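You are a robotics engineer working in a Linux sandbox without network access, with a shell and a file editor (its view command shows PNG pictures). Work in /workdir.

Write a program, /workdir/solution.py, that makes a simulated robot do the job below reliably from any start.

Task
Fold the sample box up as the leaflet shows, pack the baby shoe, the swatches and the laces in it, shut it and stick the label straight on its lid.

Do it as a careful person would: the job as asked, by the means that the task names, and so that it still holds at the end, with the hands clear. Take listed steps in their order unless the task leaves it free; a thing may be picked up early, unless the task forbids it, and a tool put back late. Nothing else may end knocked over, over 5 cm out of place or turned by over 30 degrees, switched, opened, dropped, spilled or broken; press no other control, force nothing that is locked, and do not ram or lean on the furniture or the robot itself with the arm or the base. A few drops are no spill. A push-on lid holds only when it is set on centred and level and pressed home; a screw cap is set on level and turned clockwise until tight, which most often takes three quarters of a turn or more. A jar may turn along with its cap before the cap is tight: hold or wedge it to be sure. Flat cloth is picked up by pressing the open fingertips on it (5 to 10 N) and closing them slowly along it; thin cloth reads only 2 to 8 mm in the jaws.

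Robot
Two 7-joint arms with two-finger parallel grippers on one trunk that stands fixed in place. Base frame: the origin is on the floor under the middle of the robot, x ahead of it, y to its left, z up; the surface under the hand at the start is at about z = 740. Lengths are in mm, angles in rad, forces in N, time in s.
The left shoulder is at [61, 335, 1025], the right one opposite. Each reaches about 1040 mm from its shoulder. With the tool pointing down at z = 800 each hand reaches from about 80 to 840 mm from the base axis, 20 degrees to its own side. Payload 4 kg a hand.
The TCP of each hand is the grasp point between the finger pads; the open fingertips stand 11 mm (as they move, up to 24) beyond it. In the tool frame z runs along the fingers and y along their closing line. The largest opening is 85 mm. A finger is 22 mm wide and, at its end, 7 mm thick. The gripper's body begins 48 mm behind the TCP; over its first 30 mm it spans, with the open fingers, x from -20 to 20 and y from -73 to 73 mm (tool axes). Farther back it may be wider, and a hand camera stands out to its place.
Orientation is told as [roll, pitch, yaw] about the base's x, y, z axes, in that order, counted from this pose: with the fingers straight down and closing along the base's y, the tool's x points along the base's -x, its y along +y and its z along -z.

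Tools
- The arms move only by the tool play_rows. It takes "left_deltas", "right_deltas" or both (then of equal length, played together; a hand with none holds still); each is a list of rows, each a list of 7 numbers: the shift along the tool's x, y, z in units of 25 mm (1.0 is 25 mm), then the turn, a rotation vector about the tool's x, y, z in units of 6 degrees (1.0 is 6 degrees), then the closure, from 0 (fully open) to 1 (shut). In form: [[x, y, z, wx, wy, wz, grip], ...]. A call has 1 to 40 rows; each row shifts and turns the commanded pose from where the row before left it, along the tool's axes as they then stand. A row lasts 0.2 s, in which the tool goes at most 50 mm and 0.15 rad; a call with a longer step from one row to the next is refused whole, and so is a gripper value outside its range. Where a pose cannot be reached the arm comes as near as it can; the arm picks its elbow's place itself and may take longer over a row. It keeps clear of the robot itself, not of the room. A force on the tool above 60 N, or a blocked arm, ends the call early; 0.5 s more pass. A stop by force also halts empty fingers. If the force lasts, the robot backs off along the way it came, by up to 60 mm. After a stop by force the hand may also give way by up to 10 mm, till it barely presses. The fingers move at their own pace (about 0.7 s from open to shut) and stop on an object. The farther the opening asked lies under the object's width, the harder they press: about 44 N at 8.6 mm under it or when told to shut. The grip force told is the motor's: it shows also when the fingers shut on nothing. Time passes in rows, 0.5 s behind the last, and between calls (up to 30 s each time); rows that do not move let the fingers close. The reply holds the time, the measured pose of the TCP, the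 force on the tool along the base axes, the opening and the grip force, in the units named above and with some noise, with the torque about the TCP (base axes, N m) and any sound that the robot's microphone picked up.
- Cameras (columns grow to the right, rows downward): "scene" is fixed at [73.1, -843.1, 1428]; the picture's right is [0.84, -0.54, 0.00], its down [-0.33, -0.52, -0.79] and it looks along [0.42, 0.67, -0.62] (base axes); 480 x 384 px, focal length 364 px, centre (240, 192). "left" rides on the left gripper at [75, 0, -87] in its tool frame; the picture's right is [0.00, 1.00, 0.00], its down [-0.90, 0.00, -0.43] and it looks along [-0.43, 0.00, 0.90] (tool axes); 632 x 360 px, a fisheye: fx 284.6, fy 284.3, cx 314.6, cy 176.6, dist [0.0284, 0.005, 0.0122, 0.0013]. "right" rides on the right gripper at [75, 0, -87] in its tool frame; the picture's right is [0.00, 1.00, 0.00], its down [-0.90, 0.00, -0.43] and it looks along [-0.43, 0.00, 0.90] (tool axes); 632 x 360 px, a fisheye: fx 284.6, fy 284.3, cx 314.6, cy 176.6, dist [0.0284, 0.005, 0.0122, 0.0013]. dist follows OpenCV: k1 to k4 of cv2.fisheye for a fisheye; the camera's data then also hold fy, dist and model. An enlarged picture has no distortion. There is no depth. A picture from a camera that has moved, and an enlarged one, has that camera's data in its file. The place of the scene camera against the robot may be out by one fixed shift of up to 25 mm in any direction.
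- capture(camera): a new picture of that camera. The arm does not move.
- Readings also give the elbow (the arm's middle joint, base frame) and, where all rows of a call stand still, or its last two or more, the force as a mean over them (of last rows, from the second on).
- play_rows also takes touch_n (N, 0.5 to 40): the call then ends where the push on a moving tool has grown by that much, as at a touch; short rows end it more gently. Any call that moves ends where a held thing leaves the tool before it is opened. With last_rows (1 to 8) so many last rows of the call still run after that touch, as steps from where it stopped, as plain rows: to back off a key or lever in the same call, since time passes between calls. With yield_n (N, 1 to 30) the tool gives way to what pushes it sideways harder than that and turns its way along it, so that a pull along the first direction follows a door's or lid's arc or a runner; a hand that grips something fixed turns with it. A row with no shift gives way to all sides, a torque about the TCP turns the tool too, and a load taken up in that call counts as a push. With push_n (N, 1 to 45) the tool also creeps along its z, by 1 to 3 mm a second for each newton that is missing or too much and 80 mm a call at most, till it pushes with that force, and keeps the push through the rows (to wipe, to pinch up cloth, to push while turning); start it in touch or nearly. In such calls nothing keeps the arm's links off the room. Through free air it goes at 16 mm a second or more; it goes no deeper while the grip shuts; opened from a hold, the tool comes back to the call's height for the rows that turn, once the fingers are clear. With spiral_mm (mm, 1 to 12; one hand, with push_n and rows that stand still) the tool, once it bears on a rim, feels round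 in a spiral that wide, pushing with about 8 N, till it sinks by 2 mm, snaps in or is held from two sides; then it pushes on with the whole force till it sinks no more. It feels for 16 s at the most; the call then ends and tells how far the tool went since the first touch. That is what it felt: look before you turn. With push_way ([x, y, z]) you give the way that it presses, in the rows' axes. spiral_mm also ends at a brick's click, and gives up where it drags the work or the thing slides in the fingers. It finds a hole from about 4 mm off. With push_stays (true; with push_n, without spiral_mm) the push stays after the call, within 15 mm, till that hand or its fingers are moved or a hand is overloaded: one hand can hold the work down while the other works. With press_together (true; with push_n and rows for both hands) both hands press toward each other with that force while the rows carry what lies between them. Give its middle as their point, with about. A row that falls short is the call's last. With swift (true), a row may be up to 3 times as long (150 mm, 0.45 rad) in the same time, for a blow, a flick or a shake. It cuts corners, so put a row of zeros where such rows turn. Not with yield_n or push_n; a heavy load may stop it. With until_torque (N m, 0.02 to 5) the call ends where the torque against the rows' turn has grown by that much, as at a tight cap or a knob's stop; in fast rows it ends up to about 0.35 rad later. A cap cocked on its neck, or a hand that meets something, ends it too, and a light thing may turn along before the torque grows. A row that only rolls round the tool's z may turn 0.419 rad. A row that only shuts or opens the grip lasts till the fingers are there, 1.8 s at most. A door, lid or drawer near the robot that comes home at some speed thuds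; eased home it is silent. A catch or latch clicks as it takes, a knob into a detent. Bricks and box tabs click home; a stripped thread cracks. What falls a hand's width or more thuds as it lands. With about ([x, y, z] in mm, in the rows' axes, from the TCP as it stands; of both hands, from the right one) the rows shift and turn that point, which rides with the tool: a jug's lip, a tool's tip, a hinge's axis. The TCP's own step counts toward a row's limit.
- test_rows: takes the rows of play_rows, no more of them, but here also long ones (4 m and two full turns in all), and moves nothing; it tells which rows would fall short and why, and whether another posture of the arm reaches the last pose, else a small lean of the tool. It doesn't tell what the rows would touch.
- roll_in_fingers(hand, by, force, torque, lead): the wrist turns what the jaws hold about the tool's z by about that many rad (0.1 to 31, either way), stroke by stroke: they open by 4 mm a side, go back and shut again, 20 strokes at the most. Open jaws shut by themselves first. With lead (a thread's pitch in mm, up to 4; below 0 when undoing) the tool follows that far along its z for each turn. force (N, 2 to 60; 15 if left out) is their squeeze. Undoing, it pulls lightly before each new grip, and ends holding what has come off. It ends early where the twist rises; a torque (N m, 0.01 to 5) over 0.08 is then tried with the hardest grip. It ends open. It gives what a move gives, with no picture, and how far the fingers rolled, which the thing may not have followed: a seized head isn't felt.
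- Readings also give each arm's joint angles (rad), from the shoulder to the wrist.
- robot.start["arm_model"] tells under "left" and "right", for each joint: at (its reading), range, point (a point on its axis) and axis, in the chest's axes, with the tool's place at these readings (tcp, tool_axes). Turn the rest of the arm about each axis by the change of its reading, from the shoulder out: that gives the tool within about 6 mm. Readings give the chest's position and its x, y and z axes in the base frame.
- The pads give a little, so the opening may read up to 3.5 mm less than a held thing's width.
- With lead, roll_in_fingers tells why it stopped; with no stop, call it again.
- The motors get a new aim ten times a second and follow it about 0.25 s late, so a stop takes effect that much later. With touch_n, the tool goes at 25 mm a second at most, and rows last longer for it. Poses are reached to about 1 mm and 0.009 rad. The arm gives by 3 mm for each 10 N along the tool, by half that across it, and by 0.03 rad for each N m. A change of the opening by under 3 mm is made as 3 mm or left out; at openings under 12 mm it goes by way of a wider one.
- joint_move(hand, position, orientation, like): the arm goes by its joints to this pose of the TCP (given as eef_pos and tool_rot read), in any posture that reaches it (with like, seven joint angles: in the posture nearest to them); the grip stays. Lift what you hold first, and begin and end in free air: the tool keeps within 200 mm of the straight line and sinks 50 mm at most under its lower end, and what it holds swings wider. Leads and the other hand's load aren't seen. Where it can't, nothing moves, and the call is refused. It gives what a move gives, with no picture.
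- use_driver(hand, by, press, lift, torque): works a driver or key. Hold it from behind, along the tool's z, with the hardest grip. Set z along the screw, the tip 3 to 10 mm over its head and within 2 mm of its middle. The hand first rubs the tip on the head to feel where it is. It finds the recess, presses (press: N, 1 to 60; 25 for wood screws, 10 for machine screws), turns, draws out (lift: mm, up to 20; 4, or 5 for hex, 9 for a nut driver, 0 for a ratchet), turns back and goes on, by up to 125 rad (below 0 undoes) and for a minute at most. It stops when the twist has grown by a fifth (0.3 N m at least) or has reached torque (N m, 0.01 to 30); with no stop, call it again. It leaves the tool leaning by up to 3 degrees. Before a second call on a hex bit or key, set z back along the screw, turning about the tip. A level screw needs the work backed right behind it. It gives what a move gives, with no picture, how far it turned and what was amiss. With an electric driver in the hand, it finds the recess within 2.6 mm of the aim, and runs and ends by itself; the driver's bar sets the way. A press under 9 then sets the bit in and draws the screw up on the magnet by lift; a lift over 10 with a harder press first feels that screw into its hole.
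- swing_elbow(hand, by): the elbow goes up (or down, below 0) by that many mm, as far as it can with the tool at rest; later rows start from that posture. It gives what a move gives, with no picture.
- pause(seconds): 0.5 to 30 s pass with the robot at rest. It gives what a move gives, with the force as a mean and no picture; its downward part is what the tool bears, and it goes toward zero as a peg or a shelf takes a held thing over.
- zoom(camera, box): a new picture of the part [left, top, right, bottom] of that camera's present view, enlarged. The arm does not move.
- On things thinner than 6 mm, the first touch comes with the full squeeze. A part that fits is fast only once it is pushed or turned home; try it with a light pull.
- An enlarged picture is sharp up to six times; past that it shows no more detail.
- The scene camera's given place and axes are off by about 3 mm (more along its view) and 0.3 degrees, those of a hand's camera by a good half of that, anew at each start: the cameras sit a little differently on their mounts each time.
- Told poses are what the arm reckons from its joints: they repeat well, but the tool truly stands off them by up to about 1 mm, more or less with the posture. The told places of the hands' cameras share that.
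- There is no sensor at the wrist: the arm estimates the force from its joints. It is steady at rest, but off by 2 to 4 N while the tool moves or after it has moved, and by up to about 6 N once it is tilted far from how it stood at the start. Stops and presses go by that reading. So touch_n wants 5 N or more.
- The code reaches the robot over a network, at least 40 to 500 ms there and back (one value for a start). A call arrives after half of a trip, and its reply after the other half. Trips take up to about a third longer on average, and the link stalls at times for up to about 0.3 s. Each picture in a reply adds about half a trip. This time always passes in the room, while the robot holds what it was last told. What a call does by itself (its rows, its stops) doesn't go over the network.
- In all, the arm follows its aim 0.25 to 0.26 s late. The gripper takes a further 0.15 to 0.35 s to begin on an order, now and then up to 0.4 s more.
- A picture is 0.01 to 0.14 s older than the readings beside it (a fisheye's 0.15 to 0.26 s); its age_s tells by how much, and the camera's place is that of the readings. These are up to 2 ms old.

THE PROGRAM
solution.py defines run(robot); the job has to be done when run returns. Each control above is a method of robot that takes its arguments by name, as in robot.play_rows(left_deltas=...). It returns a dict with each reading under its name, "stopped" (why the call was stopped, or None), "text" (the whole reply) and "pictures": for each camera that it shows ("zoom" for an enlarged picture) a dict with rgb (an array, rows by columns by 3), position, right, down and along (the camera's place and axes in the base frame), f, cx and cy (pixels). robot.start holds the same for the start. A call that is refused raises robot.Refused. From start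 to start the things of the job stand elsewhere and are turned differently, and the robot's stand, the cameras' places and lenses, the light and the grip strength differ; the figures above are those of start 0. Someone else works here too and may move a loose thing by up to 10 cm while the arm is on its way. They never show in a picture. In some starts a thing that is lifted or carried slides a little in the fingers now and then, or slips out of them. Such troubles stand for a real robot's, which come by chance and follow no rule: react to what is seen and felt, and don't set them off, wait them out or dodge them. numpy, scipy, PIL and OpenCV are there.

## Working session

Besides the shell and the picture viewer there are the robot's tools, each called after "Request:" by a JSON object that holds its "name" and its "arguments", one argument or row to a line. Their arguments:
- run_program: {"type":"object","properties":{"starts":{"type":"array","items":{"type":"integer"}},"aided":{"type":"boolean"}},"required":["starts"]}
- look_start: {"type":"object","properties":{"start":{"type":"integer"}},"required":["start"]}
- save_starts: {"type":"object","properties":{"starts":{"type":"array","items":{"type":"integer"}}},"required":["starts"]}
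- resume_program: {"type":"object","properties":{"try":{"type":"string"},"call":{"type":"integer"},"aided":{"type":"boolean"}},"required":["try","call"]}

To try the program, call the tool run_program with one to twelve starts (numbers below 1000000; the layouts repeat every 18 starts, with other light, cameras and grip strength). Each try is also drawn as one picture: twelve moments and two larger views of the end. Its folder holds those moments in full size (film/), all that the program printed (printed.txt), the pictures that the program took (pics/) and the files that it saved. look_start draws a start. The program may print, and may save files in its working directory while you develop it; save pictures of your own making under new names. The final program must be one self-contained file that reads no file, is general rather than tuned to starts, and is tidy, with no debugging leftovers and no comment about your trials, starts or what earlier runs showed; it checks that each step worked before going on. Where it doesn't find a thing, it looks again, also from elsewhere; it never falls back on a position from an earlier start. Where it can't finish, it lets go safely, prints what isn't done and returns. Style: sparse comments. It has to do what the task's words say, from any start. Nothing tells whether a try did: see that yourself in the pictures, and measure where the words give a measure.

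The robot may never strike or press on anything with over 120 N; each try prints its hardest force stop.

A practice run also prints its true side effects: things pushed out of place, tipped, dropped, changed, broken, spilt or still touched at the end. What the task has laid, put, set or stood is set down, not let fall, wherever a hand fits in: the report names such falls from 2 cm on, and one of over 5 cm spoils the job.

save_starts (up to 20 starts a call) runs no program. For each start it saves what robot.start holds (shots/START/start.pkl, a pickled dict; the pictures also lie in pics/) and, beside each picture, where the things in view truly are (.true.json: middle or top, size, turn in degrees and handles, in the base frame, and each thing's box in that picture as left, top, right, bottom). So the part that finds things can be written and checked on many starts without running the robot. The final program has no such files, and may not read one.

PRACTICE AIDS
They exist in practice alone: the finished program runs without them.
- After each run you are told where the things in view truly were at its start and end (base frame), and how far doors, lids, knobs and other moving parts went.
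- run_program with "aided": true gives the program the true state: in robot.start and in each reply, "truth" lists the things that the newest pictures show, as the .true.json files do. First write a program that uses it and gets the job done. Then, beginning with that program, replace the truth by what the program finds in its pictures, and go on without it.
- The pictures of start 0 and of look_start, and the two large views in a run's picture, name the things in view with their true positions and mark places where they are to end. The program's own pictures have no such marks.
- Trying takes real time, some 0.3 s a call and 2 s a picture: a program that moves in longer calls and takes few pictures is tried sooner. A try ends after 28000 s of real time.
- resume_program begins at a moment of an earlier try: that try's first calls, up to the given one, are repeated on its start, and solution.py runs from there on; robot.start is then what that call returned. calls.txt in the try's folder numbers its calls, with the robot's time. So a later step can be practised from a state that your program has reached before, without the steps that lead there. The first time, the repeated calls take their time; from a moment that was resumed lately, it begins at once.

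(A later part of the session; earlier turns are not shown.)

```bash
cd /workdir; cat dev/ops.py dev/fold.py
```

```text
def travel(A, goals, z=130.0):
    """Up, across and down to the goals; ends at rest in free air."""
    ways = {}
    for h, q in goals.items():
        a = A.aim[h]
        ways[h] = [raised(a, max(0, TABLE + z - a[2])), raised(q, max(0, TABLE + z - q[2])), q]
    A.go(ways, speed=45, spin=8.4)
    for h in goals:
        A.settle(h)


def give(h, q):
    """The arm's compliance at a pose, in mm for each N."""
    r = V(q[0] - 60, q[1] - h * 330, 0) / 1000
    d, z = np.linalg.norm(r), V(0, 0, 1)
    side = np.cross(z, r)
    return (np.diag([0.7, 0.7, 0.3 + 1.05 * d * d]) + 0.9 * np.outer(side, side)
            + 0.48 * (np.outer(r, z) + np.outer(z, r)))


def pushing(h, q, f):
    """The aim at which the fingertip stands at q and pushes with the force f."""
    return shifted(q, give(h, q) @ np.asarray(f, float))


def press(A, h, q, n, bias=(0, 0, 0)):
    A.move(h, q, pushing(h, q, V(*bias) + (0, 0, -n)), speed=7)


class Crease:
    """Fingertip poses in the plane across a crease; e points from the crease out along the flat flap."""

    def __init__(self, B, s, at, e, yaw):
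        self.B, self.s, self.at, self.e, self.yaw = B, s, V(*at), V(*e), yaw
        self.out = B.M @ V(e[0], s * e[1], 0)

    def tip(self, x, w, lean=0.0, gap=0.0):
        return self.B.pose(self.s, *(self.at + self.e * x), w, self.yaw, *(self.e * lean), gap)

    def corner(self, a, r):
        c, sn = cs(a)
        return self.tip(r * c + 1.4 * sn + 6.5, 1.4 + r * sn - 1.4 * c)

    def vector(self, a, radial, along):
        c, sn = cs(a)
        return self.out * (radial * c - along * sn) + V(0, 0, radial * sn + along * c)


def arc(a0, a1, r, step=8.0):
    return np.linspace(a0, a1, int(abs(math.radians(a1 - a0)) * r / step) + 2)[1:]


def bear(A, h, n):
    """Lowers or lifts the hand till it bears down with n newtons."""
    for _ in range(3):
        more = n - A.force(h)[2]
        if abs(more) < 3:
            break
        A.move(h, raised(A.aim[h], -np.clip(0.5 * more, -10, 8)), speed=5)


def peel(A, h, C, length, squeeze, lift, ends):
    for attempt in range(3):
        down = pushing(h, C.corner(0, length + 7 + 3 * attempt), (0, 0, -4 - 2 * attempt))
        A.move(h, raised(down, 9), down, down, pushing(h, C.corner(0, length), C.vector(0, -squeeze(0), -3 - attempt)), speed=6)
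        off = (A.pose(h) - C.corner(0, length))[:3]
        log(A, 'push %.1f' % (off @ C.out), [h, -h], C.B)
        if off[2] < 1.6:
            break
        A.move(h, raised(A.pose(h), 8))
    length += np.clip(off @ C.out, -6, 4)
    P = lambda a: pushing(h, C.corner(a, length), C.vector(a, -squeeze(a), lift * min(1, a / 14) - 0.5))
    a0 = 0
    for a1 in ends:
        A.move(h, *map(P, [a0, *arc(a0, a1, length, 6 if a0 == 0 else 10)]))
        log(A, 'a%d' % a1, [h], C.B)
        a0 = a1


# ---------------------------------------------------------------- folding
def span(a, b, step):
    return np.linspace(a, b, int(abs(b - a) / step) + 2)[1:]


def front_grip(B, h, a, gap=0.0):
    e = V(-cs(a)[0], 0, cs(a)[1])
    return B.grip(h, V(-64, 50, 1.4) + 43 * e, e, (0, -1, 0), gap, 90)


def lid_grip(B, h, a, gap=0.0, bend=0.0):
    wall, e, v = V(cs(a)[0], 0, cs(a)[1]), V(cs(a + bend)[0], 0, cs(a + bend)[1]), V(0, 1, 0)
    c, s = cs(80)
    return B.grip(h, V(64, 62, 1.4) + 68.3 * wall + 110 * e, c * e + s * v, c * v - s * e, gap, 270)


def raise_front(A, B):
    h = R if B.at(-235, 0, 0)[1] > 0 else L
    hold = B.pose(-h, 10, -25, CARD + 2.8, 180, lu=8, lv=25)
    C = Crease(B, h, (-64, 30), (-1, 0), 90)
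    travel(A, {-h: raised(hold, 6), h: raised(C.corner(0, 74.5), 6)}, 80)
    see(A, 'front wall')
    press(A, -h, hold, 26, 6 * C.out)
    peel(A, h, C, 67.5, lambda a: 13 - a / 14, 3.5, (20, 82))
    A.pause(2)
    A.move(h, C.tip(45, 80), backed(front_grip(B, h, 64, 64), 45), front_grip(B, h, 64, 64), speed=25)
    log(A, 'at wall %d' % h, [h], B)
    A.move(h, front_grip(B, h, 64), wait=3)
    A.move(-h, backed(hold, 60), Frame(445, 0, 0).pose(-h, 60, 330, 220, 220, lv=45))
    log(A, 'pinched', [h], B)
    return h


def between(B, D, t):
    return Frame(*(B.o + (D.o - B.o) * t)[:2], B.yaw + (D.yaw - B.yaw) * t)


def raise_back(A, B, D, h):
    E = Frame(445, 0, 0)
    air = E.tilted(305, -16)
    A.go({h: [front_grip(B.tilted(240, 0), h, 56), front_grip(air, h, 25)], -h: [backed(lid_grip(air, -h, 0, 85), 100)]}, speed=35)
    see(A, 'back wall', 'lid')
    log(A, 'air', [h, -h], E)
    air = E.tilted(305, -21)
    A.move(-h, backed(lid_grip(air, -h, -2, 85), 90), lid_grip(air, -h, -2, 85), speed=30)
    log(A, 'air', [], E)
    A.move(-h, lid_grip(air, -h, -2), wait=3, speed=10)
    log(A, 'lid', [h, -h], E)

    def carry(start, end, n):
        """Both hands: share of the way to D, lift, pitch, front wall, back wall, lid."""
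        path = [(between(E, D, t).tilted(lift, pitch), f, b, lid) for t, lift, pitch, f, b, lid in np.linspace(start, end, n + 1)[1:]]
        A.go({h: [front_grip(F, h, f) for F, f, b, lid in path], -h: [lid_grip(F, -h, b, 0, lid) for F, f, b, lid in path]},
             abreast=True, speed=35)
        return end

    now = (0, 305, -21, 20, -2, 0)
    now = carry(now, (0, 130, 25, 143, 25, 0), 16)
    log(A, 'front over', [h, -h], E)
    A.pause(10)
    now = carry(now, (1, 70, 0, 90, 75, 0), 10)
    now = carry(now, (1, 0, 0, 80, 105, 0), 7)
    log(A, 'up', [h, -h], D)
    now = carry(now, (1, 0, 0, 76, 138, -40), 8)
    log(A, 'over', [h, -h], D)
    A.pause(2)
    now = carry(now, (1, 0, 0, 100, 90, -42), 8)
    now = carry(now, (1, 0, 0, 90, 88, -20), 3)
    bear(A, -h, 15)
    log(A, 'back', [h, -h], D)
    A.move(h, front_grip(D, h, 90, 30), wait=2)
    A.move(h, backed(A.aim[h], 60))
    log(A, 'free', [-h], D)


def ear_pose(B, s, end, a):
    c, sn = cs(a)
    off = 1.4 + 11 * abs(c) + 6 * max(sn, 0)
    return B.pose(s, end * (66 - 46 * sn + off * c), 90 + 46 * c + off * sn, np.interp(a, (0, 150), (24, 14)), 0, -2 - 12 * end * min(a / 90, 1), 25)


def behind_ear(B, s, end):
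    return B.pose(s, 90 * end - 3, 139, 26, 8, -8 * end, 25)


def fold_ear(A, B, s, end):
    first = behind_ear(B, s, end)
    A.move(s, backed(first, 65), first, *(ear_pose(B, s, end, a) for a in span(-10, 172, 20)), speed=30, wait=10)
    log(A, 'ear', [s], B)
    A.move(s, ear_pose(B, s, end, 130), ear_pose(B, s, end, 90), B.pose(s, end * 5, 120, 30, 0, -4 * end, 25), B.pose(s, 0, 160, 90, 0, 0, 25))
    log(A, 'off', [], B)


def erect_front(A, B, s):
    way = [B.pose(s, u, 55, w, 0, 0, 10) for u, w in ((-60, 110), (-110, 95), (-105, 45), (-74, 45))]
    A.move(s, *way, speed=30, wait=3)
    log(A, 'erect', [s], B)
    A.move(s, shifted(way[-1], B.M @ V(-12, 0, 0)), speed=5)
    A.move(s, way[1])
    log(A, 'erected', [], B)


def astride(B, s, v, w, lean, gap, tilt=20.0):
    """Jaws across the side wall, leaning outward by `lean` and toward the robot by `tilt`."""
    (c, sn), up, front = cs(tilt), V(0, *cs(90 - lean)), V(-1, 0, 0)
    return B.grip(s, V(1.4 * tilt, v, w), c * up + sn * front, c * front - sn * up, gap, 0)


def straddle(B, s, outer, inner, d, lean, gap=None):
    """The inner fingertip on the inner wall, d from the hem, and the outer one against the outer wall."""
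    c, sn = cs(lean)
    tip = V(93.3, 1.4) + 68 * cs(outer) + 6.8 * cs(outer + 10) + d * cs(inner) + 1.4 * cs(inner - 90)
    if gap is None:
        n = cs(outer - 90)
        gap = (2 - (tip - (93.3, 1.4)) @ n) / (V(c, -sn) @ n)
    return astride(B, s, *(tip + gap / 2 * V(c, -sn) + 3 * V(sn, c)), lean, gap)


def hem_grip(B, s, outer, inner, gap=0.0):
    """The pinch on the inner wall, with the outer and the inner wall at these angles to the table."""
    hem = V(93.3, 1.4) + 68 * cs(outer) + 6.8 * cs(0.85 * outer + 0.15 * inner)
    return B.pose(s, 0, *(hem + 43 * cs(inner)), 0, 0, 90 - inner, gap)


def fold_ears(A, B, s):
    travel(A, {s: backed(behind_ear(B, s, -1), 65)}, 110)
    see(A, NAME[s] + ' front ear', NAME[s] + ' back ear')
    fold_ear(A, B, s, -1)
    fold_ear(A, B, s, 1)
    if s == R:
        erect_front(A, B, s)


def lift_side(A, B, s):
    name = NAME[s]
    C = Crease(B, s, (0, 168.1), (0, 1), 0)
    A.move(s, C.tip(60, 100), raised(C.corner(0, 73), 8))
    log(A, 'ears', [s], B)
    see(A, name + ' inner wall', name + ' outer wall', name + ' wall top')
    peel(A, s, C, 66, lambda a: 11 - a / 20, 2.5, (20, 92))
    A.move(s, C.tip(45, 80), backed(hem_grip(B, s, 0, 64, 72), 45), hem_grip(B, s, 0, 64, 72), speed=25)
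    log(A, 'hem', [s], B)
    A.move(s, hem_grip(B, s, 0, 64), wait=3)
    log(A, 'pinched', [s], B)
    A.move(s, *(hem_grip(B, s, a, 64 + a / 2) for a in span(0, 76, 15)), speed=20)
    log(A, 'lifted', [s], B)
    A.move(s, hem_grip(B, s, 45, 82), hem_grip(B, s, 45, 82, 40), backed(hem_grip(B, s, 45, 82, 40), 45), speed=20)
    log(A, 'let go', [s], B)


def roll_side(A, B, s):
    A.move(s, astride(B, s, 215, 130, 25, 40), astride(B, s, 205, 72, 42, 40))
    A.move(s, *(straddle(B, s, *p) for p in ((40, 82, 34, 45, 40), (58, 104, 34, 45, 45), (74, 122, 38, 48, 55), (80, 138, 45, 48, 62))), speed=15)
    log(A, 'astride', [s], B)
    A.move(s, *(straddle(B, s, *p) for p in ((83, 152, 45, 45), (84, 166, 44, 40), (84, 180, 42, 32), (85, 200, 41, 22), (86, 220, 40, 12))), speed=6, spin=4)
    log(A, 'level', [s], B)
    A.move(s, *(straddle(B, s, *p) for p in ((88, 240, 40, 4), (90, 255, 42, 0))), speed=5, spin=4)
    log(A, 'down', [s], B)
    if A.force(s)[2] > 20:
        return False
    A.move(s, astride(B, s, 87.5, 18, 0, 15), speed=5)
    log(A, 'deep', [s], B)
    A.move(s, astride(B, s, 88, 6, 0, 15), speed=3)
    log(A, 'palm', [s], B)
    bear(A, s, 30)
    log(A, 'palm', [s], B)
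    A.move(s, shifted(A.aim[s], 2 * s * B.M[:, 1], 0), wait=2)
    log(A, 'squeezed', [s], B)
    bear(A, s, 42)
    log(A, 'pressed', [s], B)
    A.move(s, shifted(A.aim[s], gap=14), wait=2)
    log(A, 'loose', [s], B)
    A.move(s, astride(B, s, 90, 40, 0, 14), speed=10)
    log(A, 'up', [s], B)
    A.move(s, astride(B, s, 90, 40, 0, 30), wait=2)
    log(A, 'open', [s], B)
    survey(A, 'side')
    return SEEN.get(NAME[s] + ' wall top', 0) > 70


def wall_grip(B, s, gap=0.0):
    return B.pose(s, -10, 90, 48, 0, 0, 0, gap)
```

```bash
cd /workdir; cat dev/pack.py dev/r2.py dev/fk2.py dev/fake.py dev/dbg.py dev/cam.py
```

```text
# ---------------------------------------------------------------- packing
def upright(p, w, yaw, gap):
    return V(p[0], p[1], TABLE + w, yaw, 0, 0, gap)


def lane(B, h, yaw, gap):
    return B.pose(h, -20, 250, 140, yaw, gap=gap)


def pick(A, B, h, p, along, w, gap, middle):
    yaw = h * middle + wrap(along - h * middle, 180)
    at = upright(p, w, yaw, gap)
    A.move(h, raised(at, 140 - w), raised(at, 50), speed=45)
    A.settle(h)
    A.move(h, at, speed=20)
    A.move(h, shifted(at, gap=0), wait=3)
    log(A, 'gripped', [h])
    A.move(h, raised(A.aim[h], 140 - w), speed=25)
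    log(A, 'lifted', [h])


def stow(A, B, h, yaw, v, w, u0, u1, lean):
    gap = A.width(h) + 9
    P = lambda u, dw, gap=0.0: B.pose(h, u, v, CARD + w + dw, yaw, lean, 0, gap)
    A.move(h, lane(B, h, yaw, 0), P(u0, 110), P(u0, 75))
    A.move(h, P(u0, 12), speed=15)
    A.move(h, P(u0, 1.5), P(u1, 1.5), P(u1, 0), speed=6)
    log(A, 'down', [h], B)
    A.move(h, P(u1, 0, min(gap, 85)), wait=2)
    A.move(h, P(u1, 110, min(gap, 85)), speed=20)
    log(A, 'out', [h], B)


# ---------------------------------------------------------------- shutting
def lid_axes(bend):
    c, s = cs(bend)
    return V(-s, 0, c), V(-c, 0, -s)


def wing_grip(B, s, bend, out, ahead, gap, station=96.0):
    """Jaws across the lid from its side; `out` and `ahead` place the front fingertip from the wing's crease."""
    (e, n), v = lid_axes(bend), V(0, 1, 0)
    c, sn = cs(78)
    tip = V(64, 82 + out, 69.7) + station * e + (ahead - gap / 2) * n
    return B.grip(s, tip, c * e + sn * v, sn * e - c * v, gap, 90)


def fold_wing(A, B, s):
    A.move(s, wing_grip(B, s, 0, 85, 0, 44), wing_grip(B, s, 0, 85, -26, 44), wing_grip(B, s, 0, 36, -24, 44), speed=25)
    way = [wing_grip(B, s, 0, *p, 44) for p in ((36, 0), (28, 18), (14, 29), (0, 33), (-13, 30), (-23, 23))]
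    A.move(s, *way[:4], speed=12)
    log(A, 'wing 90', [s, -s], B)
    A.move(s, *way[4:], speed=12)
    log(A, 'wing 135', [s, -s], B)
    A.move(s, wing_grip(B, s, 0, -22, 12, 22), wing_grip(B, s, 0, -20, 1, 0), speed=6, wait=6)
    log(A, 'wing flat', [s, -s], B)


def tuck_pose(B, bend, fold, t=34.0, extra=0.0):
    (e, n), (d, inward) = lid_axes(bend), lid_axes(bend + fold)
    lean = -np.interp(bend + fold, (100, 170), (0, 14))
    x = lid_axes(90 - lean)[0]
    tip = V(64, 0, 69.7) + 123.7 * e + t * d - (1.4 + 10 * abs(inward @ x) - extra) * inward
    return B.pose(L, *tip, 0, lean, 8)


def things(A):
    T = {}
    for cam in ('scene', 'left', 'right'):
        T.update(truth(A.robot.capture(camera=cam)))
    return T


def where(A, B, tag):
    T = things(A)
    print(tag, ' '.join('%s%s/%d/%d' % (n, np.round(B.local(T[n]['centre'])).astype(int).tolist(), T[n]['yaw'], T[n].get('tilt', -1)) for n in ('sample box', 'baby shoe', 'swatches', 'laces') if n in T))
    return T


def run(robot):
    A = Arms(robot)
    B = true_frame(A)
    A.move(L, B.pose(L, 28, 90, 140, 0, 0, 0, 30), lane(B, L, 90, 85))
    A.move(R, raised(A.aim[R], 0, 30), wait=2)
    A.move(R, B.pose(R, -10, 90, 140, gap=30), lane(B, R, 90, 70))
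    T = things(A)
    shoe, sw, la = T['baby shoe'], T['swatches'], T['laces']
    toe = cs(shoe['yaw'] + 90)
    pick(A, B, R, V(*shoe['centre'][:2]) - 18 * toe, shoe['yaw'] + 90, 18, 70, 70)
    B = true_frame(A)
    side = np.sign(cs(A.aim[R][3]) @ toe)
    stow(A, B, R, 90, -18 * side, 18, 2, 2, 0)
    where(A, B, 'shoe')
    A.move(R, lane(B, R, 90, 85))
    pick(A, B, L, la['centre'], la['yaw'] - 90, 3, 85, 70)
    B = true_frame(A)
    stow(A, B, L, 0, 0, 3, -41, 2, 6)
    where(A, B, 'laces')
    A.move(L, lane(B, L, 90, 85))
    pick(A, B, R, sw['centre'], sw['yaw'], 3, 85, 70)
    B = true_frame(A)
    stow(A, B, R, 0, 0, 3, -36, -29, 4)
    where(A, B, 'swatches')
    A.move(R, lane(B, R, 90, 85))
    T = survey(A, 'packed')
    B = true_frame(A)
    b = T.get('sample box lid', {}).get('now', -24)
    A.go({R: [wing_grip(B, R, b, 100, 35, 70)], L: [wing_grip(B, L, 0, 100, 22, 44)]})
    A.move(R, wing_grip(B, R, b, -20, 35, 70), speed=25)
    A.move(R, wing_grip(B, R, b, -20, 0, 0), wait=3)
    log(A, 'lid', [R], B)
    A.move(R, *(wing_grip(B, R, a, -20, 0, 0) for a in span(b, 0, 10)), speed=15)
    bear(A, R, 8)
    log(A, 'upright', [R], B)
    fold_wing(A, B, L)
    A.move(R, wing_grip(B, R, 0, -20, 22, 44), wait=2)
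    fold_wing(A, B, R)
    survey(A, 'wings')
    A.move(L, wing_grip(B, L, 0, -20, 22, 44), wait=2)
    A.move(L, wing_grip(B, L, 0, 70, 22, 44), speed=15)
    survey(A, 'left free')
    hold = lambda a, gap=0: raised(wing_grip(B, R, a, -20, 1 + gap / 2, gap), -3)
    A.go({R: [hold(a) for a in (0, 14, 28)], L: [B.pose(L, 40, 200, 290, 45, 0, 30), raised(tuck_pose(B, 28, 0, extra=-15), 70)]}, speed=30)
    A.move(L, tuck_pose(B, 28, 0, extra=-12))
    log(A, 'at tuck', [L, R], B)
    for f0, f1 in ((0, 60), (60, 105)):
        A.move(L, *(tuck_pose(B, 28, f, extra=f / 25) for f in span(f0, f1, 15)), speed=12)
        log(A, 'tuck', [L, R], B)
    for b0, b1 in ((28, 45), (45, 58), (58, 66)):
        A.go({R: [hold(a) for a in span(b0, b1, 8)], L: [tuck_pose(B, a, 105, extra=5) for a in span(b0, b1, 8)]}, speed=8, abreast=True)
        log(A, 'lid %d' % b1, [L, R], B)
        survey(A)
    top = lambda a, d=0.0: B.pose(L, *(V(64, 0, 69.7) + 100 * lid_axes(a)[0] + V(0, 0, 1.6 + 10 * abs(cs(a)[0]) + d)), 0, 0, 8)
    off = tuck_pose(B, 66, 105, extra=-14)
    A.move(L, off, raised(off, 55), top(66, 25), top(66), speed=20)
    log(A, 'on lid', [L, R], B)
    A.move(R, hold(66, 12), wait=2)
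    A.move(R, backed(A.aim[R], 70), speed=12)
    survey(A, 'right free')
    A.move(L, top(75), top(83), top(90, -4), speed=6, wait=4)
    log(A, 'shut', [L], B)
    survey(A, 'pressed')
    A.move(L, top(90, 25), speed=5)
    A.move(L, top(90, 100))
    A.pause(5)
    survey(A, 'end')
    where(A, B, 'end')
import sys
sys.path.insert(0,'/workdir/dev')
from fake import *
import warnings; warnings.simplefilter('ignore')
sp=importlib.util.spec_from_file_location('sol','/workdir/solution.py'); m=importlib.util.module_from_spec(sp); sp.loader.exec_module(m)
m.log=lambda A,tag='',*a,**k:print(tag,end=';'); m.survey=lambda *a:{}; m.see=lambda *a:None; m.where=lambda *a:None
f=Fake(12); B=Frame(458,4,0); m.true_frame=lambda A:B
A=m.Arms(f); A.go({L:[B.pose(L,28,90,40,0,0,20,30)],R:[B.pose(R,-10,90,48)]}); f.start=f.reply(); print('GO')
m.run(f); print(f.t)
"""Kinematic stand-in for the robot: follows rows by IK, reports limits. usage: fake.py start..."""
import sys,pickle,json,importlib.util
sys.path.insert(0,'/workdir/dev')
from kin import *
from lay import things
import os
NEAR=int(os.environ.get('NEAR',45))
class Fake:
    class Refused(Exception): pass
    def __init__(s,n):
        s.start=pickle.load(open('/workdir/shots/%d/start.pkl'%n,'rb')); s.T=list(things(n).values()); s.start['truth']=s.T
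        s.K={h:Kin(h,s.start) for h in ('left','right')}; s.q={h:V(*s.start[h+'_joint angles']) for h in s.K}
        s.P={h:(V(*s.start[h+'_eef_pos']),Rot.from_euler('xyz',s.start[h+'_tool_rot']).as_matrix()@R0) for h in s.K}
        s.g={h:85. for h in s.K}; s.t=0; s.pref={h:q.copy() for h,q in s.q.items()}
    def reply(s,txt=''):
        r={'t':s.t,'stopped':None,'text':txt,'truth':s.T}
        for h in s.K:
            p,M=s.P[h]
            r.update({h+'_eef_pos':p,h+'_tool_rot':Rot.from_matrix(M@R0).as_euler('xyz'),h+'_wrist_force':[0,0,0],h+'_ft_torque':[0,0,0],h+'_gripper_width':s.g[h],h+'_joint angles':s.q[h]})
        return r
    def body(s,h):
        p,M,ax,pt=s.K[h].fk(s.q[h]); el,wr=pt[3],p-M[:,2]*309
        t=np.linspace(0,1,14)[:,None]
        P=np.vstack([el+(wr-el)*t,wr+(p-M[:,2]*95-wr)*t,p+M@V(75,0,-90),p+M@V(0,45,-60),p+M@V(0,-45,-60),p+M@V(0,0,-25),p+M@V(0,0,10)])
        return P,np.r_[np.full(28,45.),22,22,22,25,13]
    def play_rows(s,**kw):
        txt=[]; hs=[h for h in s.K if kw.get(h+'_deltas')]; n=len(kw[hs[0]+'_deltas']); worst={h:0 for h in hs}; lim={h:set() for h in hs}; near=(999,)
        for i in range(n):
            for h in hs:
                p,M=s.P[h]; r=V(*kw[h+'_deltas'][i]); k=3 if kw.get('swift') else 1
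                assert np.linalg.norm(r[:3])<=2.0*k and np.linalg.norm(r[3:6])*math.radians(6)<=0.15*k and 0<=r[6]<=1,r
                p=p+M@r[:3]*25; M=M@turn(r[3:6],6); s.g[h]=85*(1-r[6]); s.P[h]=(p,M)
                s.q[h],e,a=s.K[h].ik(p,M,s.q[h],1,15); worst[h]=max(worst[h],round(e+a*3))
                lim[h]|={i+1 for i in range(7) if min(abs(s.q[h][i]-s.K[h].lim[i]))<0.05}
            (P,r),(Q,u)=s.body('left'),s.body('right')
            d=np.linalg.norm(P[:,None]-Q[None],axis=-1)-r[:,None]-u[None]
            near=min(near,(int(d.min()),*map(int,np.unravel_index(d.argmin(),d.shape))))
        for h in hs:
            if worst[h]>2 or lim[h]: txt.append('%s SHORT %d lim%s q%s'%(h,worst[h],sorted(lim[h]),np.degrees(s.q[h]).astype(int)))
        if near[0]<NEAR: txt.append('NEAR%s'%(near,))
        s.t+=n*0.2+0.7
        if txt: print('[!!',*txt,end=']')
        return s.reply()
    def pause(s,seconds): s.t+=seconds; return s.reply()
    def capture(s,camera): return {"truth":s.T,"pictures":s.start["pictures"]}
    def zoom(s,**k): return {}
if __name__=='__main__':
    for n in map(int,sys.argv[1:]):
        sp=importlib.util.spec_from_file_location('sol','/workdir/solution.py'); m=importlib.util.module_from_spec(sp); sp.loader.exec_module(m)
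        m.SEEN["back wall"]=80; m.log=lambda A,tag='',*a,**k:print(tag,end=';'); m.survey=lambda *a:None; m.see=lambda *a:None
        print('=== start',n); f=Fake(n); m.run(f); print('t',f.t)


SHORT = {'front wall': 'F', 'back wall': 'B', 'lid': 'Lid', 'tuck flap': 'T', 'left front ear': 'LFe', 'left back ear': 'LBe',
         'right front ear': 'RFe', 'right back ear': 'RBe', 'left outer wall': 'LO', 'left wall top': 'LT', 'left inner wall': 'LI',
         'right outer wall': 'RO', 'right wall top': 'RT', 'right inner wall': 'RI', 'left lid wing': 'LW', 'right lid wing': 'RW'}
SEEN = {}


def truth(r):
    return {t['name']: t for t in r.get('truth', [])}


def true_frame(A):
    b = truth(A.last).get('sample box') or truth(A.robot.capture(camera='scene'))['sample box']
    return Frame(*b['centre'][:2], wrap(b['yaw'] + 90))


def see(A, *names):
    best = None
    for cam in ('left', 'right', 'scene'):
        T = truth(A.robot.capture(camera=cam))
        if all('sample box ' + n in T for n in names):
            return
    print('not listed', names)


def survey(A, tag=''):
    T = {}
    for cam in ('scene', 'left', 'right'):
        T.update(truth(A.robot.capture(camera=cam)))
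    print(tag, 'ALL', ' '.join('%s%.0f' % (v, T['sample box ' + k]['now']) if 'sample box ' + k in T else v + '?' for k, v in SHORT.items()))
    return T


def log(A, tag='', hands=(), B=None):
    T = truth(A.last)
    s = '%s t%.0f' % (tag, A.last['t'])
    for h in hands:
        p, f = A.pose(h)[:3], A.force(h)
        d = A.aim[h][:3] - p
        if B is not None:
            p, f, d = B.local(p), f @ B.M, d @ B.M
        s += ' %s[%.1f %.1f %.1f] d[%.0f %.0f %.0f] f[%.0f %.0f %.0f]' % (NAME[h][0], *p, *d, *f)
        if A.width(h) > 1:
            s += ' w%.0f' % A.width(h)
    if 'sample box' in T:
        b = T['sample box']
        k = '%d,%d,%d,%d/%d' % (*b['centre'], wrap(b['yaw'] + 90), b['tilt'])
        if SEEN.get('box') != k:
            s += ' box' + k
        SEEN['box'] = k
    for k, v in SHORT.items():
        if 'sample box ' + k in T:
            a = T['sample box ' + k]['now']
            if abs(a - SEEN.get(k, 0)) > 0.9:
                s += ' %s%.0f' % (v, a)
                SEEN[k] = a
    if A.last['stopped']:
        s += ' STOP:' + ''
    for ln in A.last['text'].split('\n'):
        if ln and not ln.startswith(('t:', 'left_', 'right_', 'chest', 'left joints', 'right joints')):
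            if SEEN.get(ln) is None or not ln.startswith(('stops so', 'hardest')):
                s += ' |' + ln[:260]
            SEEN[ln] = 1
    print(s)


def project(pic, P):
    P = np.asarray(P, float) - pic['position']
    x, y, z = P @ pic['right'], P @ pic['down'], P @ pic['along']
    if pic.get('model') == 'fisheye':
        r = np.maximum(np.hypot(x, y), 1e-9)
        t = np.arctan2(r, z)
        k, t2 = pic['dist'], t * t
        s = t * (1 + t2 * (k[0] + t2 * (k[1] + t2 * (k[2] + t2 * k[3])))) / r
    else:
        s = 1 / np.maximum(z, 1e-6)
    return np.stack([pic['cx'] + pic['f'] * x * s, pic['cy'] + pic.get('fy', pic['f']) * y * s], -1)


def ray(pic, uv):
    uv = np.asarray(uv, float)
    x = (uv[..., 0] - pic['cx']) / pic['f']
    y = (uv[..., 1] - pic['cy']) / pic.get('fy', pic['f'])
    z = np.ones_like(x)
    if pic.get('model') == 'fisheye':
        d = np.maximum(np.hypot(x, y), 1e-9)
        t, k = d.copy(), pic['dist']
        for _ in range(12):
            t2 = t * t
            t = d / (1 + t2 * (k[0] + t2 * (k[1] + t2 * (k[2] + t2 * k[3]))))
        x, y, z = x / d * np.sin(t), y / d * np.sin(t), np.cos(t)
    d = x[..., None] * pic['right'] + y[..., None] * pic['down'] + z[..., None] * pic['along']
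    return d / np.linalg.norm(d, axis=-1, keepdims=True)


def on_plane(pic, uv, z):
    d, c = ray(pic, uv), np.asarray(pic['position'])
    return c + d * ((z - c[2]) / d[..., 2])[..., None]
```

```bash
cd /workdir; sed -i 's/"pictures":s.start\["pictures"\]/"pictures":s.start.get("pictures")/' dev/fake.py; cat dev/mk.sh; cd dev; NEAR=20 python3 fk2.py
```

```text
#!/bin/bash
cd /workdir; cat "$@" > solution.py; python3 -m py_compile solution.py
GO
gripped;lifted;down;out;gripped;lifted;down;out;gripped;lifted;down;out;lid;upright;wing 90;wing 135;wing flat;wing 90;wing 135;wing flat;[!! right SHORT 28 lim[7] q[-49  84 -67 115 -27  20 156]]at tuck;tuck;tuck;lid 45;lid 58;lid 66;on lid;shut;132.9
```

Request:
{"name": "resume_program", "arguments": {
  "try": "026_start12",
  "call": 117,
  "aided": true
}}

```text
start 12: the program ran to its end; ended at 347 s after 105 calls; force stops 0; side effects: sample box flap is still touched; picture: runs/032_start12/film.png
truly, at the start (base frame, mm): sample box middle [532.0, 60.0, 741.0], turned -81.0 degrees; baby shoe middle [625.0, -255.0, 762.0], turned -11.0 degrees; sample box inside top [536.0, 60.0, 743.0], turned -81.0 degrees; swatches middle [333.0, -173.0, 748.0], turned 163.0 degrees; laces middle [340.0, 398.0, 749.0], turned -23.0 degrees; label middle [623.0, 323.0, 815.0], turned -94.0 degrees; label feeder middle [660.0, 321.0, 777.0], turned -94.0 degrees; sample box left inner wall middle [500.0, 259.0, 741.0], turned to 0.0 degrees (shut 90.0, open 0.0); sample box left wall top middle [506.0, 222.0, 741.0], turned to 0.0 degrees (shut 90.0, open 0.0); sample box left outer wall middle [512.0, 186.0, 741.0], turned to 0.0 degrees (shut 90.0, open 0.0); sample box right wall top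 middle [559.0, -103.0, 741.0], turned to 0.0 degrees (shut 90.0, open 0.0); sample box left back ear middle [609.0, 192.0, 741.0], turned to 0.0 degrees (shut 90.0, open 0.0); sample box right inner wall middle [565.0, -139.0, 741.0], turned to 0.0 degrees (shut 90.0, open 0.0); sample box right outer wall middle [553.0, -66.0, 741.0], turned to 0.0 degrees (shut 90.0, open 0.0); sample box right front ear middle [456.0, -73.0, 741.0], turned to -0.0 degrees (shut 90.0, open 0.0); sample box right back ear middle [647.0, -42.0, 741.0], turned to 0.0 degrees (shut 90.0, open 0.0)
truly, at the end (base frame, mm): sample box middle [414.0, 49.0, 741.0], turned -94.0 degrees; baby shoe middle [427.0, 49.0, 765.0], turned -10.0 degrees; sample box inside top [418.0, 48.0, 743.0], turned -94.0 degrees; swatches middle [387.0, 52.0, 769.0], turned 177.0 degrees; laces middle [386.0, 55.0, 752.0], turned -96.0 degrees; label middle [623.0, 323.0, 815.0], turned -94.0 degrees; sample box tuck flap middle [507.0, 43.0, 945.0], turned to 68.9 degrees (shut 90.0, open 0.0); sample box lid middle [504.0, 43.0, 867.0], turned to -23.0 degrees (shut 90.0, open 0.0); sample box right lid wing middle [494.0, -64.0, 869.0], turned to 7.5 degrees (shut 90.0, open 0.0); sample box right wall top middle [408.0, -41.0, 810.0], turned to 85.1 degrees (shut 90.0, open 0.0); sample box right outer wall middle [408.0, -45.0, 776.0], turned to 89.6 degrees (shut 90.0, open 0.0); sample box right inner wall middle [408.0, -38.0, 777.0], turned to 94.2 degrees (shut 90.0, open 0.0); sample box back wall middle [478.0, 44.0, 776.0], turned to 89.2 degrees (shut 90.0, open 0.0); sample box left lid wing middle [511.0, 150.0, 868.0], turned to 1.2 degrees (shut 90.0, open 0.0); sample box left wall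 top middle [420.0, 139.0, 810.0], turned to 87.1 degrees (shut 90.0, open 0.0); sample box front wall middle [350.0, 53.0, 775.0], turned to 89.6 degrees (shut 90.0, open 0.0)
truly, parts that move: sample box left inner wall turns from 90 (shut) to 0 (open) degrees: 0 at the start, 0 to 135.5 on the way, 91.8 at the end; sample box left wall top turns from 90 (shut) to 0 (open) degrees: 0 at the start, 0 to 88.9 on the way, 87.1 at the end; sample box left outer wall turns from 90 (shut) to 0 (open) degrees: 0 at the start, -0.1 to 90.4 on the way, 89.6 at the end; sample box right wall top turns from 90 (shut) to 0 (open) degrees: 0 at the start, 0 to 87.7 on the way, 85.1 at the end; sample box left back ear turns from 90 (shut) to 0 (open) degrees: 0 at the start, -0.3 to 172 on the way, 89.6 at the end; sample box right inner wall turns from 90 (shut) to 0 (open) degrees: 0 at the start, 0 to 135.7 on the way, 94.2 at the end; sample box right outer wall turns from 90 (shut) to 0 (open) degrees: 0 at the start, 0 to 90.4 on the way, 89.6 at the end; sample box right front ear turns from 90 (shut) to 0 (open) degrees: -0 at the start, -0 to 92.6 on the way, 89.6 at the end
t295 l[55.7 85.5 166.8] d[-3 -3 -1] f[1 0 -0] w44 r[62.0 -63.6 165.4] d[2 2 -3] f[0 -2 9] w5 box481,-16,742,16/0 Lid-2 LW10 RW14
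wing 135 t297 l[65.0 61.8 167.0] d[-2 -3 -1] f[-1 -1 0] w44 r[62.3 -63.6 165.4] d[2 2 -3] f[0 -2 9] w5 box480,-17,741,17/0 LW11
wing flat t299 l[64.0 62.5 167.3] d[-1 -1 -2] f[-2 -5 0] r[62.7 -63.4 165.3] d[1 1 -3] f[2 -1 7] w5 box482,-13,741,15/0 LW5 RW13
wing 90 t305 r[53.3 -83.4 165.5] d[-0 1 0] f[3 -2 2] w44 l[64.0 62.3 166.9] d[-1 -0 -1] f[-3 -5 -1] box437,7,741,5/0 Lid-8 LW2 RW3
wing 135 t306 r[62.5 -59.7 164.9] d[1 1 1] f[2 1 2] w44 l[64.0 62.3 166.9] d[-1 -0 -1] f[-3 -5 -1] box429,21,741,8/0 Lid-12 RW2
wing flat t308 r[62.6 -63.0 164.9] d[0 1 1] f[2 1 -0] l[64.0 62.2 166.9] d[-1 -0 -1] f[-3 -5 -1]
wings ALL F? B91 Lid-12 T0 LFe? LBe? RFe? RBe? LO90 LT88 LI92 RO90 RT86 RI94 LW2 RW2
left free ALL F? B91 Lid-11 T0 LFe? LBe? RFe? RBe? LO90 LT88 LI? RO90 RT86 RI94 LW2 RW2
at tuck t318 l[20.1 0.4 250.4] d[-10 -0 -31] f[4 3 37] r[18.2 -62.1 150.7] d[-0 0 0] f[6 2 1] box417,31,741,5/0 Lid-18 T18 RW16
tuck t320 l[-26.6 0.0 180.8] d[-1 -0 -1] f[-0 0 4] r[18.1 -62.6 150.5] d[-0 1 1] f[3 -1 0] box390,63,756,-16/13 B90 Lid-26 T115 RW6
tuck t321 l[-20.4 -0.5 160.2] d[-1 1 -2] f[-2 -2 4] r[17.8 -62.7 150.7] d[0 1 0] f[4 -1 1] T135
lid 45 t323 l[-42.2 -0.3 131.5] d[-2 0 -2] f[-0 -2 3] r[-5.4 -62.8 133.1] d[1 1 1] f[4 1 -0] box382,71,756,-20/14 Lid-28 T159 RW5
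 ALL F90 B90 Lid-28 T159 LFe? LBe? RFe90 RBe? LO? LT87 LI? RO90 RT85 RI94 LW1 RW5
lid 58 t325 l[-54.7 0.1 105.7] d[-1 -0 -1] f[-2 -1 2] r[-18.0 -62.7 116.0] d[0 1 1] f[2 1 0] box389,65,746,-18/4 Lid-26 T152
 ALL F? B89 Lid-26 T151 LFe? LBe? RFe90 RBe? LO? LT87 LI? RO90 RT85 RI94 LW1 RW5
lid 66 t327 l[-58.2 -0.2 88.2] d[-2 0 -1] f[-1 -2 2] r[-23.7 -62.7 104.0] d[-0 1 1] f[3 1 1] box400,56,741,-11/0 Lid-20 T102
 ALL F90 B89 Lid-19 T102 LFe? LBe? RFe90 RBe? LO? LT87 LI? RO90 RT85 RI94 LW? RW5
on lid t330 l[-25.8 -0.0 116.8] d[-2 0 -1] f[-1 -0 2] r[-24.2 -62.6 104.1] d[0 1 1] f[2 1 0] box398,63,749,-14/7 Lid-29 T71 RW9
right free ALL F? B89 Lid-29 T70 LFe? LBe90 RFe90 RBe? LO? LT87 LI? RO90 RT85 RI94 LW1 RW8
shut t337 l[-33.9 0.5 68.7] d[-2 -0 -1] f[-1 -2 3] box403,63,767,-15/24 Lid-17 T117 LBe90 RW8
pressed ALL F90 B89 Lid-17 T117 LFe? LBe90 RFe90 RBe? LO? LT87 LI? RO90 RT85 RI94 LW? RW8
end ALL F90 B89 Lid-23 T69 LFe? LBe? RFe90 RBe? LO? LT87 LI? RO90 RT85 RI94 LW1 RW8
end sample box[-84, 57, 1]/-94/0 baby shoe[-71, 57, 25]/-10/0 swatches[-111, 61, 29]/177/0 laces[-112, 64, 12]/-96/0
```

```bash
cd /workdir; cat runs/032_start12/printed.txt | cut -c1-260; ls runs/032_start12/pics | tr '\n' ' '
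```

```text
gripped t225 r[621.7 -273.4 758.3] d[-0 1 -0] f[-1 0 2] w33 box458,4,741,0/0 LFe90 LO90 LT88 LI92 RO90 RT86 LW-1 RW-1
lifted t226 r[621.3 -272.8 879.6] d[0 0 0] f[0 1 -1] w33
down t233 r[1.6 -18.4 21.2] d[0 0 -0] f[-1 -1 5] w33 F89 B89 RFe90 RI94
out t236 r[1.8 -18.4 129.3] d[0 0 2] f[1 1 0] w41 Lid-24
shoe sample box[0, 0, 1]/-90/0 baby shoe[-1, 0, 25]/2/0 swatches[-125, -177, 8]/163/0 laces[-118, 394, 9]/-23/0
gripped t243 l[341.8 397.9 744.2] d[-2 0 -1] f[-0 -0 3] w76
lifted t245 l[340.2 397.8 880.9] d[-0 0 -1] f[-1 -1 -1] w76
down t253 l[4.3 -0.4 8.4] d[-2 0 -3] f[-2 -0 4] w76 box497,4,741,1/0
out t256 l[3.4 0.3 115.7] d[-1 -0 0] f[-0 -1 1] w85 box498,3,741,1/0
laces sample box[40, -1, 1]/-89/0 baby shoe[41, -1, 25]/0/0 swatches[-125, -177, 8]/163/0 laces[4, -2, 12]/-90/0
gripped t266 r[333.1 -172.9 743.5] d[-0 -0 -1] f[-0 -1 3] w66
lifted t268 r[333.1 -172.9 880.2] d[-0 -0 -0] f[1 -0 -0] w66
down t274 r[-27.4 3.3 23.7] d[-2 -3 -18] f[-8 -3 30] w66 box505,5,741,1/0 Lid-24
out t277 r[-27.9 -0.4 52.3] d[0 0 0] f[-0 1 0] w74 box503,4,741,2/0 STOP: |stopped in row 3 (right hand): the held thing left the tool; the commanded pose is now the measured one
swatches sample box[5, 1, 1]/-88/0 baby shoe[12, 1, 25]/-4/0 swatches[-30, 1, 29]/-179/0 laces[-29, 2, 12]/-89/0
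packed ALL F? B? Lid? T? LFe90 LBe? RFe90 RBe? LO90 LT88 LI? RO90 RT86 RI94 LW-1 RW-1
lid t289 r[103.0 -62.4 156.9] d[0 0 0] f[2 1 1] w3 box498,4,741,2/0 RW0
upright t291 r[63.6 -62.7 165.5] d[0 1 -3] f[2 0 6] w3 box500,4,741,2/0 B91 Lid-1
wing 90 t295 l[55.7 85.5 166.8] d[-3 -3 -1] f[1 0 -0] w44 r[62.0 -63.6 165.4] d[2 2 -3] f[0 -2 9] w5 box481,-16,742,16/0 Lid-2 LW10 RW14
wing 135 t297 l[65.0 61.8 167.0] d[-2 -3 -1] f[-1 -1 0] w44 r[62.3 -63.6 165.4] d[2 2 -3] f[0 -2 9] w5 box480,-17,741,17/0 LW11
wing flat t299 l[64.0 62.5 167.3] d[-1 -1 -2] f[-2 -5 0] r[62.7 -63.4 165.3] d[1 1 -3] f[2 -1 7] w5 box482,-13,741,15/0 LW5 RW13
wing 90 t305 r[53.3 -83.4 165.5] d[-0 1 0] f[3 -2 2] w44 l[64.0 62.3 166.9] d[-1 -0 -1] f[-3 -5 -1] box437,7,741,5/0 Lid-8 LW2 RW3
wing 135 t306 r[62.5 -59.7 164.9] d[1 1 1] f[2 1 2] w44 l[64.0 62.3 166.9] d[-1 -0 -1] f[-3 -5 -1] box429,21,741,8/0 Lid-12 RW2
wing flat t308 r[62.6 -63.0 164.9] d[0 1 1] f[2 1 -0] l[64.0 62.2 166.9] d[-1 -0 -1] f[-3 -5 -1]
wings ALL F? B91 Lid-12 T0 LFe? LBe? RFe? RBe? LO90 LT88 LI92 RO90 RT86 RI94 LW2 RW2
left free ALL F? B91 Lid-11 T0 LFe? LBe? RFe? RBe? LO90 LT88 LI? RO90 RT86 RI94 LW2 RW2
at tuck t318 l[20.1 0.4 250.4] d[-10 -0 -31] f[4 3 37] r[18.2 -62.1 150.7] d[-0 0 0] f[6 2 1] box417,31,741,5/0 Lid-18 T18 RW16
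tuck t320 l[-26.6 0.0 180.8] d[-1 -0 -1] f[-0 0 4] r[18.1 -62.6 150.5] d[-0 1 1] f[3 -1 0] box390,63,756,-16/13 B90 Lid-26 T115 RW6
tuck t321 l[-20.4 -0.5 160.2] d[-1 1 -2] f[-2 -2 4] r[17.8 -62.7 150.7] d[0 1 0] f[4 -1 1] T135
lid 45 t323 l[-42.2 -0.3 131.5] d[-2 0 -2] f[-0 -2 3] r[-5.4 -62.8 133.1] d[1 1 1] f[4 1 -0] box382,71,756,-20/14 Lid-28 T159 RW5
 ALL F90 B90 Lid-28 T159 LFe? LBe? RFe90 RBe? LO? LT87 LI? RO90 RT85 RI94 LW1 RW5
lid 58 t325 l[-54.7 0.1 105.7] d[-1 -0 -1] f[-2 -1 2] r[-18.0 -62.7 116.0] d[0 1 1] f[2 1 0] box389,65,746,-18/4 Lid-26 T152
 ALL F? B89 Lid-26 T151 LFe? LBe? RFe90 RBe? LO? LT87 LI? RO90 RT85 RI94 LW1 RW5
lid 66 t327 l[-58.2 -0.2 88.2] d[-2 0 -1] f[-1 -2 2] r[-23.7 -62.7 104.0] d[-0 1 1] f[3 1 1] box400,56,741,-11/0 Lid-20 T102
 ALL F90 B89 Lid-19 T102 LFe? LBe? RFe90 RBe? LO? LT87 LI? RO90 RT85 RI94 LW? RW5
on lid t330 l[-25.8 -0.0 116.8] d[-2 0 -1] f[-1 -0 2] r[-24.2 -62.6 104.1] d[0 1 1] f[2 1 0] box398,63,749,-14/7 Lid-29 T71 RW9
right free ALL F? B89 Lid-29 T70 LFe? LBe90 RFe90 RBe? LO? LT87 LI? RO90 RT85 RI94 LW1 RW8
shut t337 l[-33.9 0.5 68.7] d[-2 -0 -1] f[-1 -2 3] box403,63,767,-15/24 Lid-17 T117 LBe90 RW8
pressed ALL F90 B89 Lid-17 T117 LFe? LBe90 RFe90 RBe? LO? LT87 LI? RO90 RT85 RI94 LW? RW8
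end ALL F90 B89 Lid-23 T69 LFe? LBe? RFe90 RBe? LO? LT87 LI? RO90 RT85 RI94 LW1 RW8
end sample box[-84, 57, 1]/-94/0 baby shoe[-71, 57, 25]/-10/0 swatches[-111, 61, 29]/177/0 laces[-112, 64, 12]/-96/0
147_right.json 147_right.png 152_scene.json 152_scene.png 153_left.json 153_left.png 154_right.json 154_right.png 165_scene.json 165_scene.png 166_left.json 166_left.png 167_right.json 167_right.png 179_scene.json 179_scene.png 180_left.json 180_left.png 181_right.json 181_right.png 193_scene.json 193_scene.png 194_left.json 194_left.png 195_right.json 195_right.png 197_scene.json 197_scene.png 198_left.json 198_left.png 199_right.json 199_right.png 215_scene.json 215_scene.png 216_left.json 216_left.png 217_right.json 217_right.png 220_scene.json 220_scene.png 221_left.json 221_left.png 222_right.json 222_right.png 228_scene.json 228_scene.png 229_left.json 229_left.png 230_right.json 230_right.png 232_scene.json 232_scene.png 233_left.json 233_left.png 234_right.json 234_right.png 236_scene.json 236_scene.png 237_left.json 237_left.png 238_right.json 238_right.png 242_scene.json 242_scene.png 243_left.json 243_left.png 244_right.json 244_right.png 246_scene.json 246_scene.png 247_left.json 247_left.png 248_right.json 248_right.png 252_scene.json 252_scene.png 253_left.json 253_left.png 254_right.json 254_right.png 255_scene.json 255_scene.png 256_left.json 256_left.png 257_right.json 257_right.png 
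```

View /workdir/runs/032_start12/film.png

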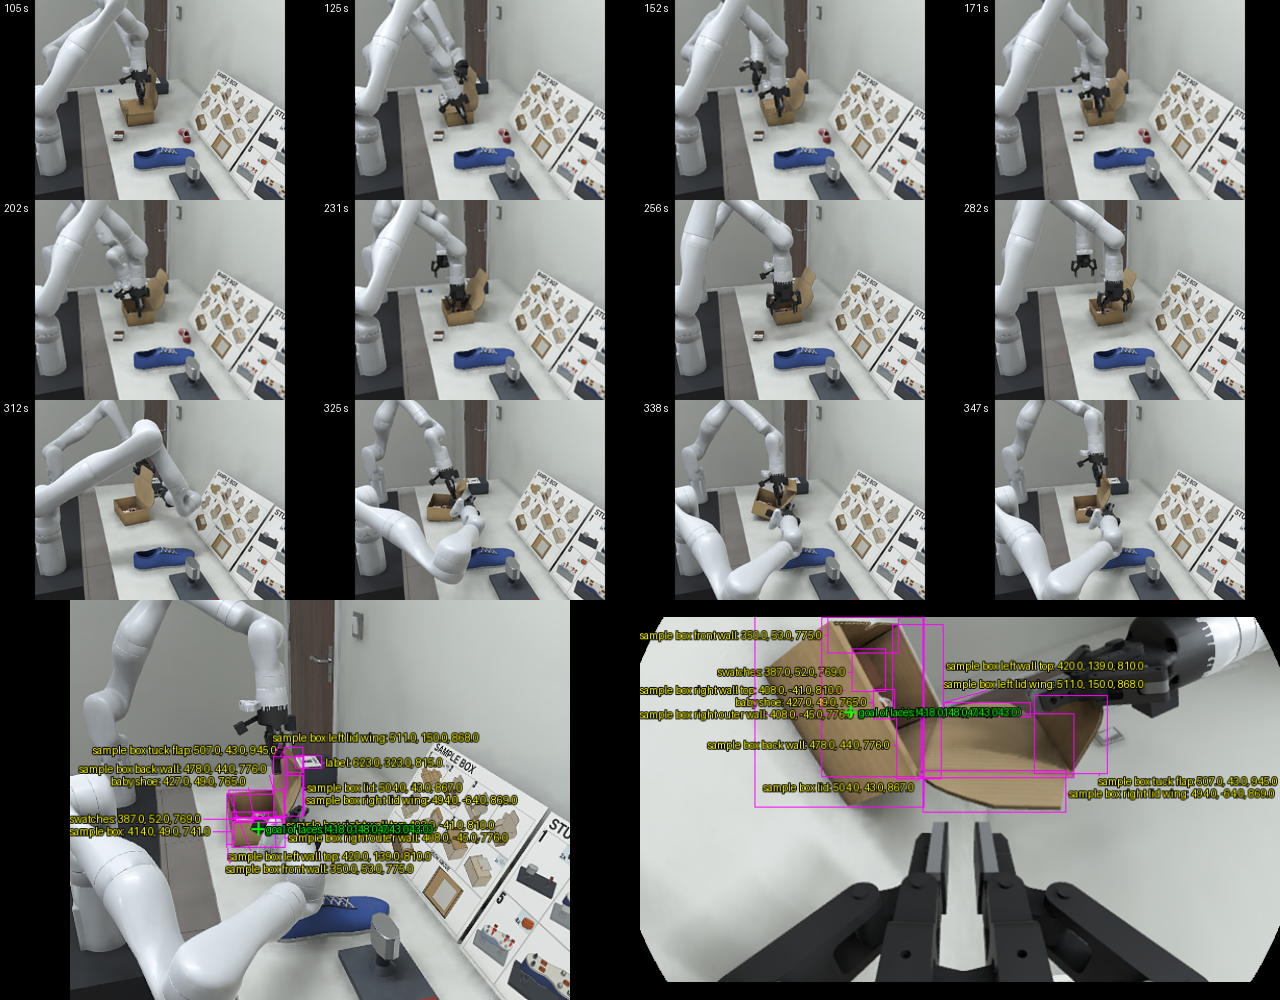

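```bash
cd /workdir; grep -E "^(ear|off|front over|up|over|back|free|erect|a20|a82|a92|hem|let go|lifted)" runs/026_start12/printed.txt | cut -c1-230; ls runs/032_start12; cat runs/032_start12/calls.txt | sed -n '110,205p' | cut -c1-100 | awk '{print $1,$2,$3,$4}' | tr '\n' ';'
```

```text
up t130 r[28.2 -90.4 39.6] d[-0 0 0] f[1 -0 -0] w14 RT87
ear t158 l[-46.1 47.4 13.5] d[-1 -1 1] f[0 -2 -1] box458,4,742,0/0 LFe171
off t161
ear t167 l[47.2 46.4 13.5] d[-1 -0 1] f[-3 -3 -0] box459,3,742,0/0 LFe95 LBe172
off t168 box458,3,741,0/0
ears t171 l[-0.1 247.9 8.0] d[0 -0 -0] f[-1 -1 0] box458,4,742,0/0
a20 t175 l[-0.6 232.0 21.3] d[-0 -5 0] f[-1 7 2] box458,0,741,0/0 LT9 LI9
a92 t178 l[-0.4 172.9 66.7] d[-1 -0 -5] f[-2 2 12] LT6 LI81
hem t180 l[-0.3 187.0 40.9] d[0 -0 0] f[-1 -1 -0] w73 box458,1,741,0/0 LT3 LI38
lifted t184 l[1.4 103.9 116.6] d[-1 -2 -1] f[2 2 2] w3 box458,4,742,0/0 LBe95 LO74 LT2 LI26 RI93
let go t187 l[0.7 158.5 142.4] d[-1 -1 -1] f[-0 -1 0] w40 LI36
up t209 l[28.2 90.1 39.7] d[-0 -0 0] f[-2 -3 0] w14 LT88
calls.txt
film
film.png
pics
printed.txt
solution.py
110 203.3 s play_rows;111 204.3 s play_rows;112 206.9 s play_rows;113 208.7 s play_rows;114 210.3 s play_rows;115 210.4 s capture;116 210.5 s capture;117 210.7 s capture;118 214.6 s play_rows;119 215.8 s play_rows;120 219.4 s play_rows;121 219.5 s capture;122 219.6 s capture;123 219.8 s capture;124 221.8 s play_rows;125 223.0 s play_rows;126 224.9 s play_rows;127 226.5 s play_rows;128 229.7 s play_rows;129 231.3 s play_rows;130 232.7 s play_rows;131 233.9 s play_rows;132 235.7 s play_rows;133 235.8 s capture;134 236.0 s capture;135 236.2 s capture;136 238.0 s play_rows;137 239.8 s play_rows;138 241.0 s play_rows;139 242.9 s play_rows;140 244.7 s play_rows;141 248.9 s play_rows;142 250.5 s play_rows;143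 253.3 s play_rows;144 254.5 s play_rows;145 256.3 s play_rows;146 256.4 s capture;147 256.5 s capture;148 256.7 s capture;149 259.9 s play_rows;150 262.9 s play_rows;151 264.1 s play_rows;152 266.0 s play_rows;153 267.9 s play_rows;154 271.3 s play_rows;155 272.9 s play_rows;156 274.5 s play_rows;157 276.2 s play_rows;158 277.2 s play_rows;159 277.3 s capture;160 277.5 s capture;161 277.6 s capture;162 281.4 s play_rows;163 281.6 s capture;164 281.7 s capture;165 281.9 s capture;166 285.5 s play_rows;167 287.8 s play_rows;168 289.2 s play_rows;169 290.4 s play_rows;170 291.2 s play_rows;171 293.1 s play_rows;172 295.4 s play_rows;173 296.8 s play_rows;174 299.0 s play_rows;175 300.2 s play_rows;176 302.6 s play_rows;177 304.8 s play_rows;178 306.2 s play_rows;179 308.4 s play_rows;180 308.5 s capture;181 308.7 s capture;182 308.8 s capture;183 310.1 s play_rows;184 311.9 s play_rows;185 312.0 s capture;186 312.2 s capture;187 312.3 s capture;188 316.8 s play_rows;189 317.8 s play_rows;190 319.6 s play_rows;191 321.1 s play_rows;192 322.9 s play_rows;193 323.0 s capture;194 323.1 s capture;195 323.3 s capture;196 324.8 s play_rows;197 324.9 s capture;198 325.0 s capture;199 325.2 s capture;200 326.6 s play_rows;201 326.7 s capture;202 326.9 s capture;203 327.0 s capture;204 329.5 s play_rows;205 331.8 s play_rows;
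```

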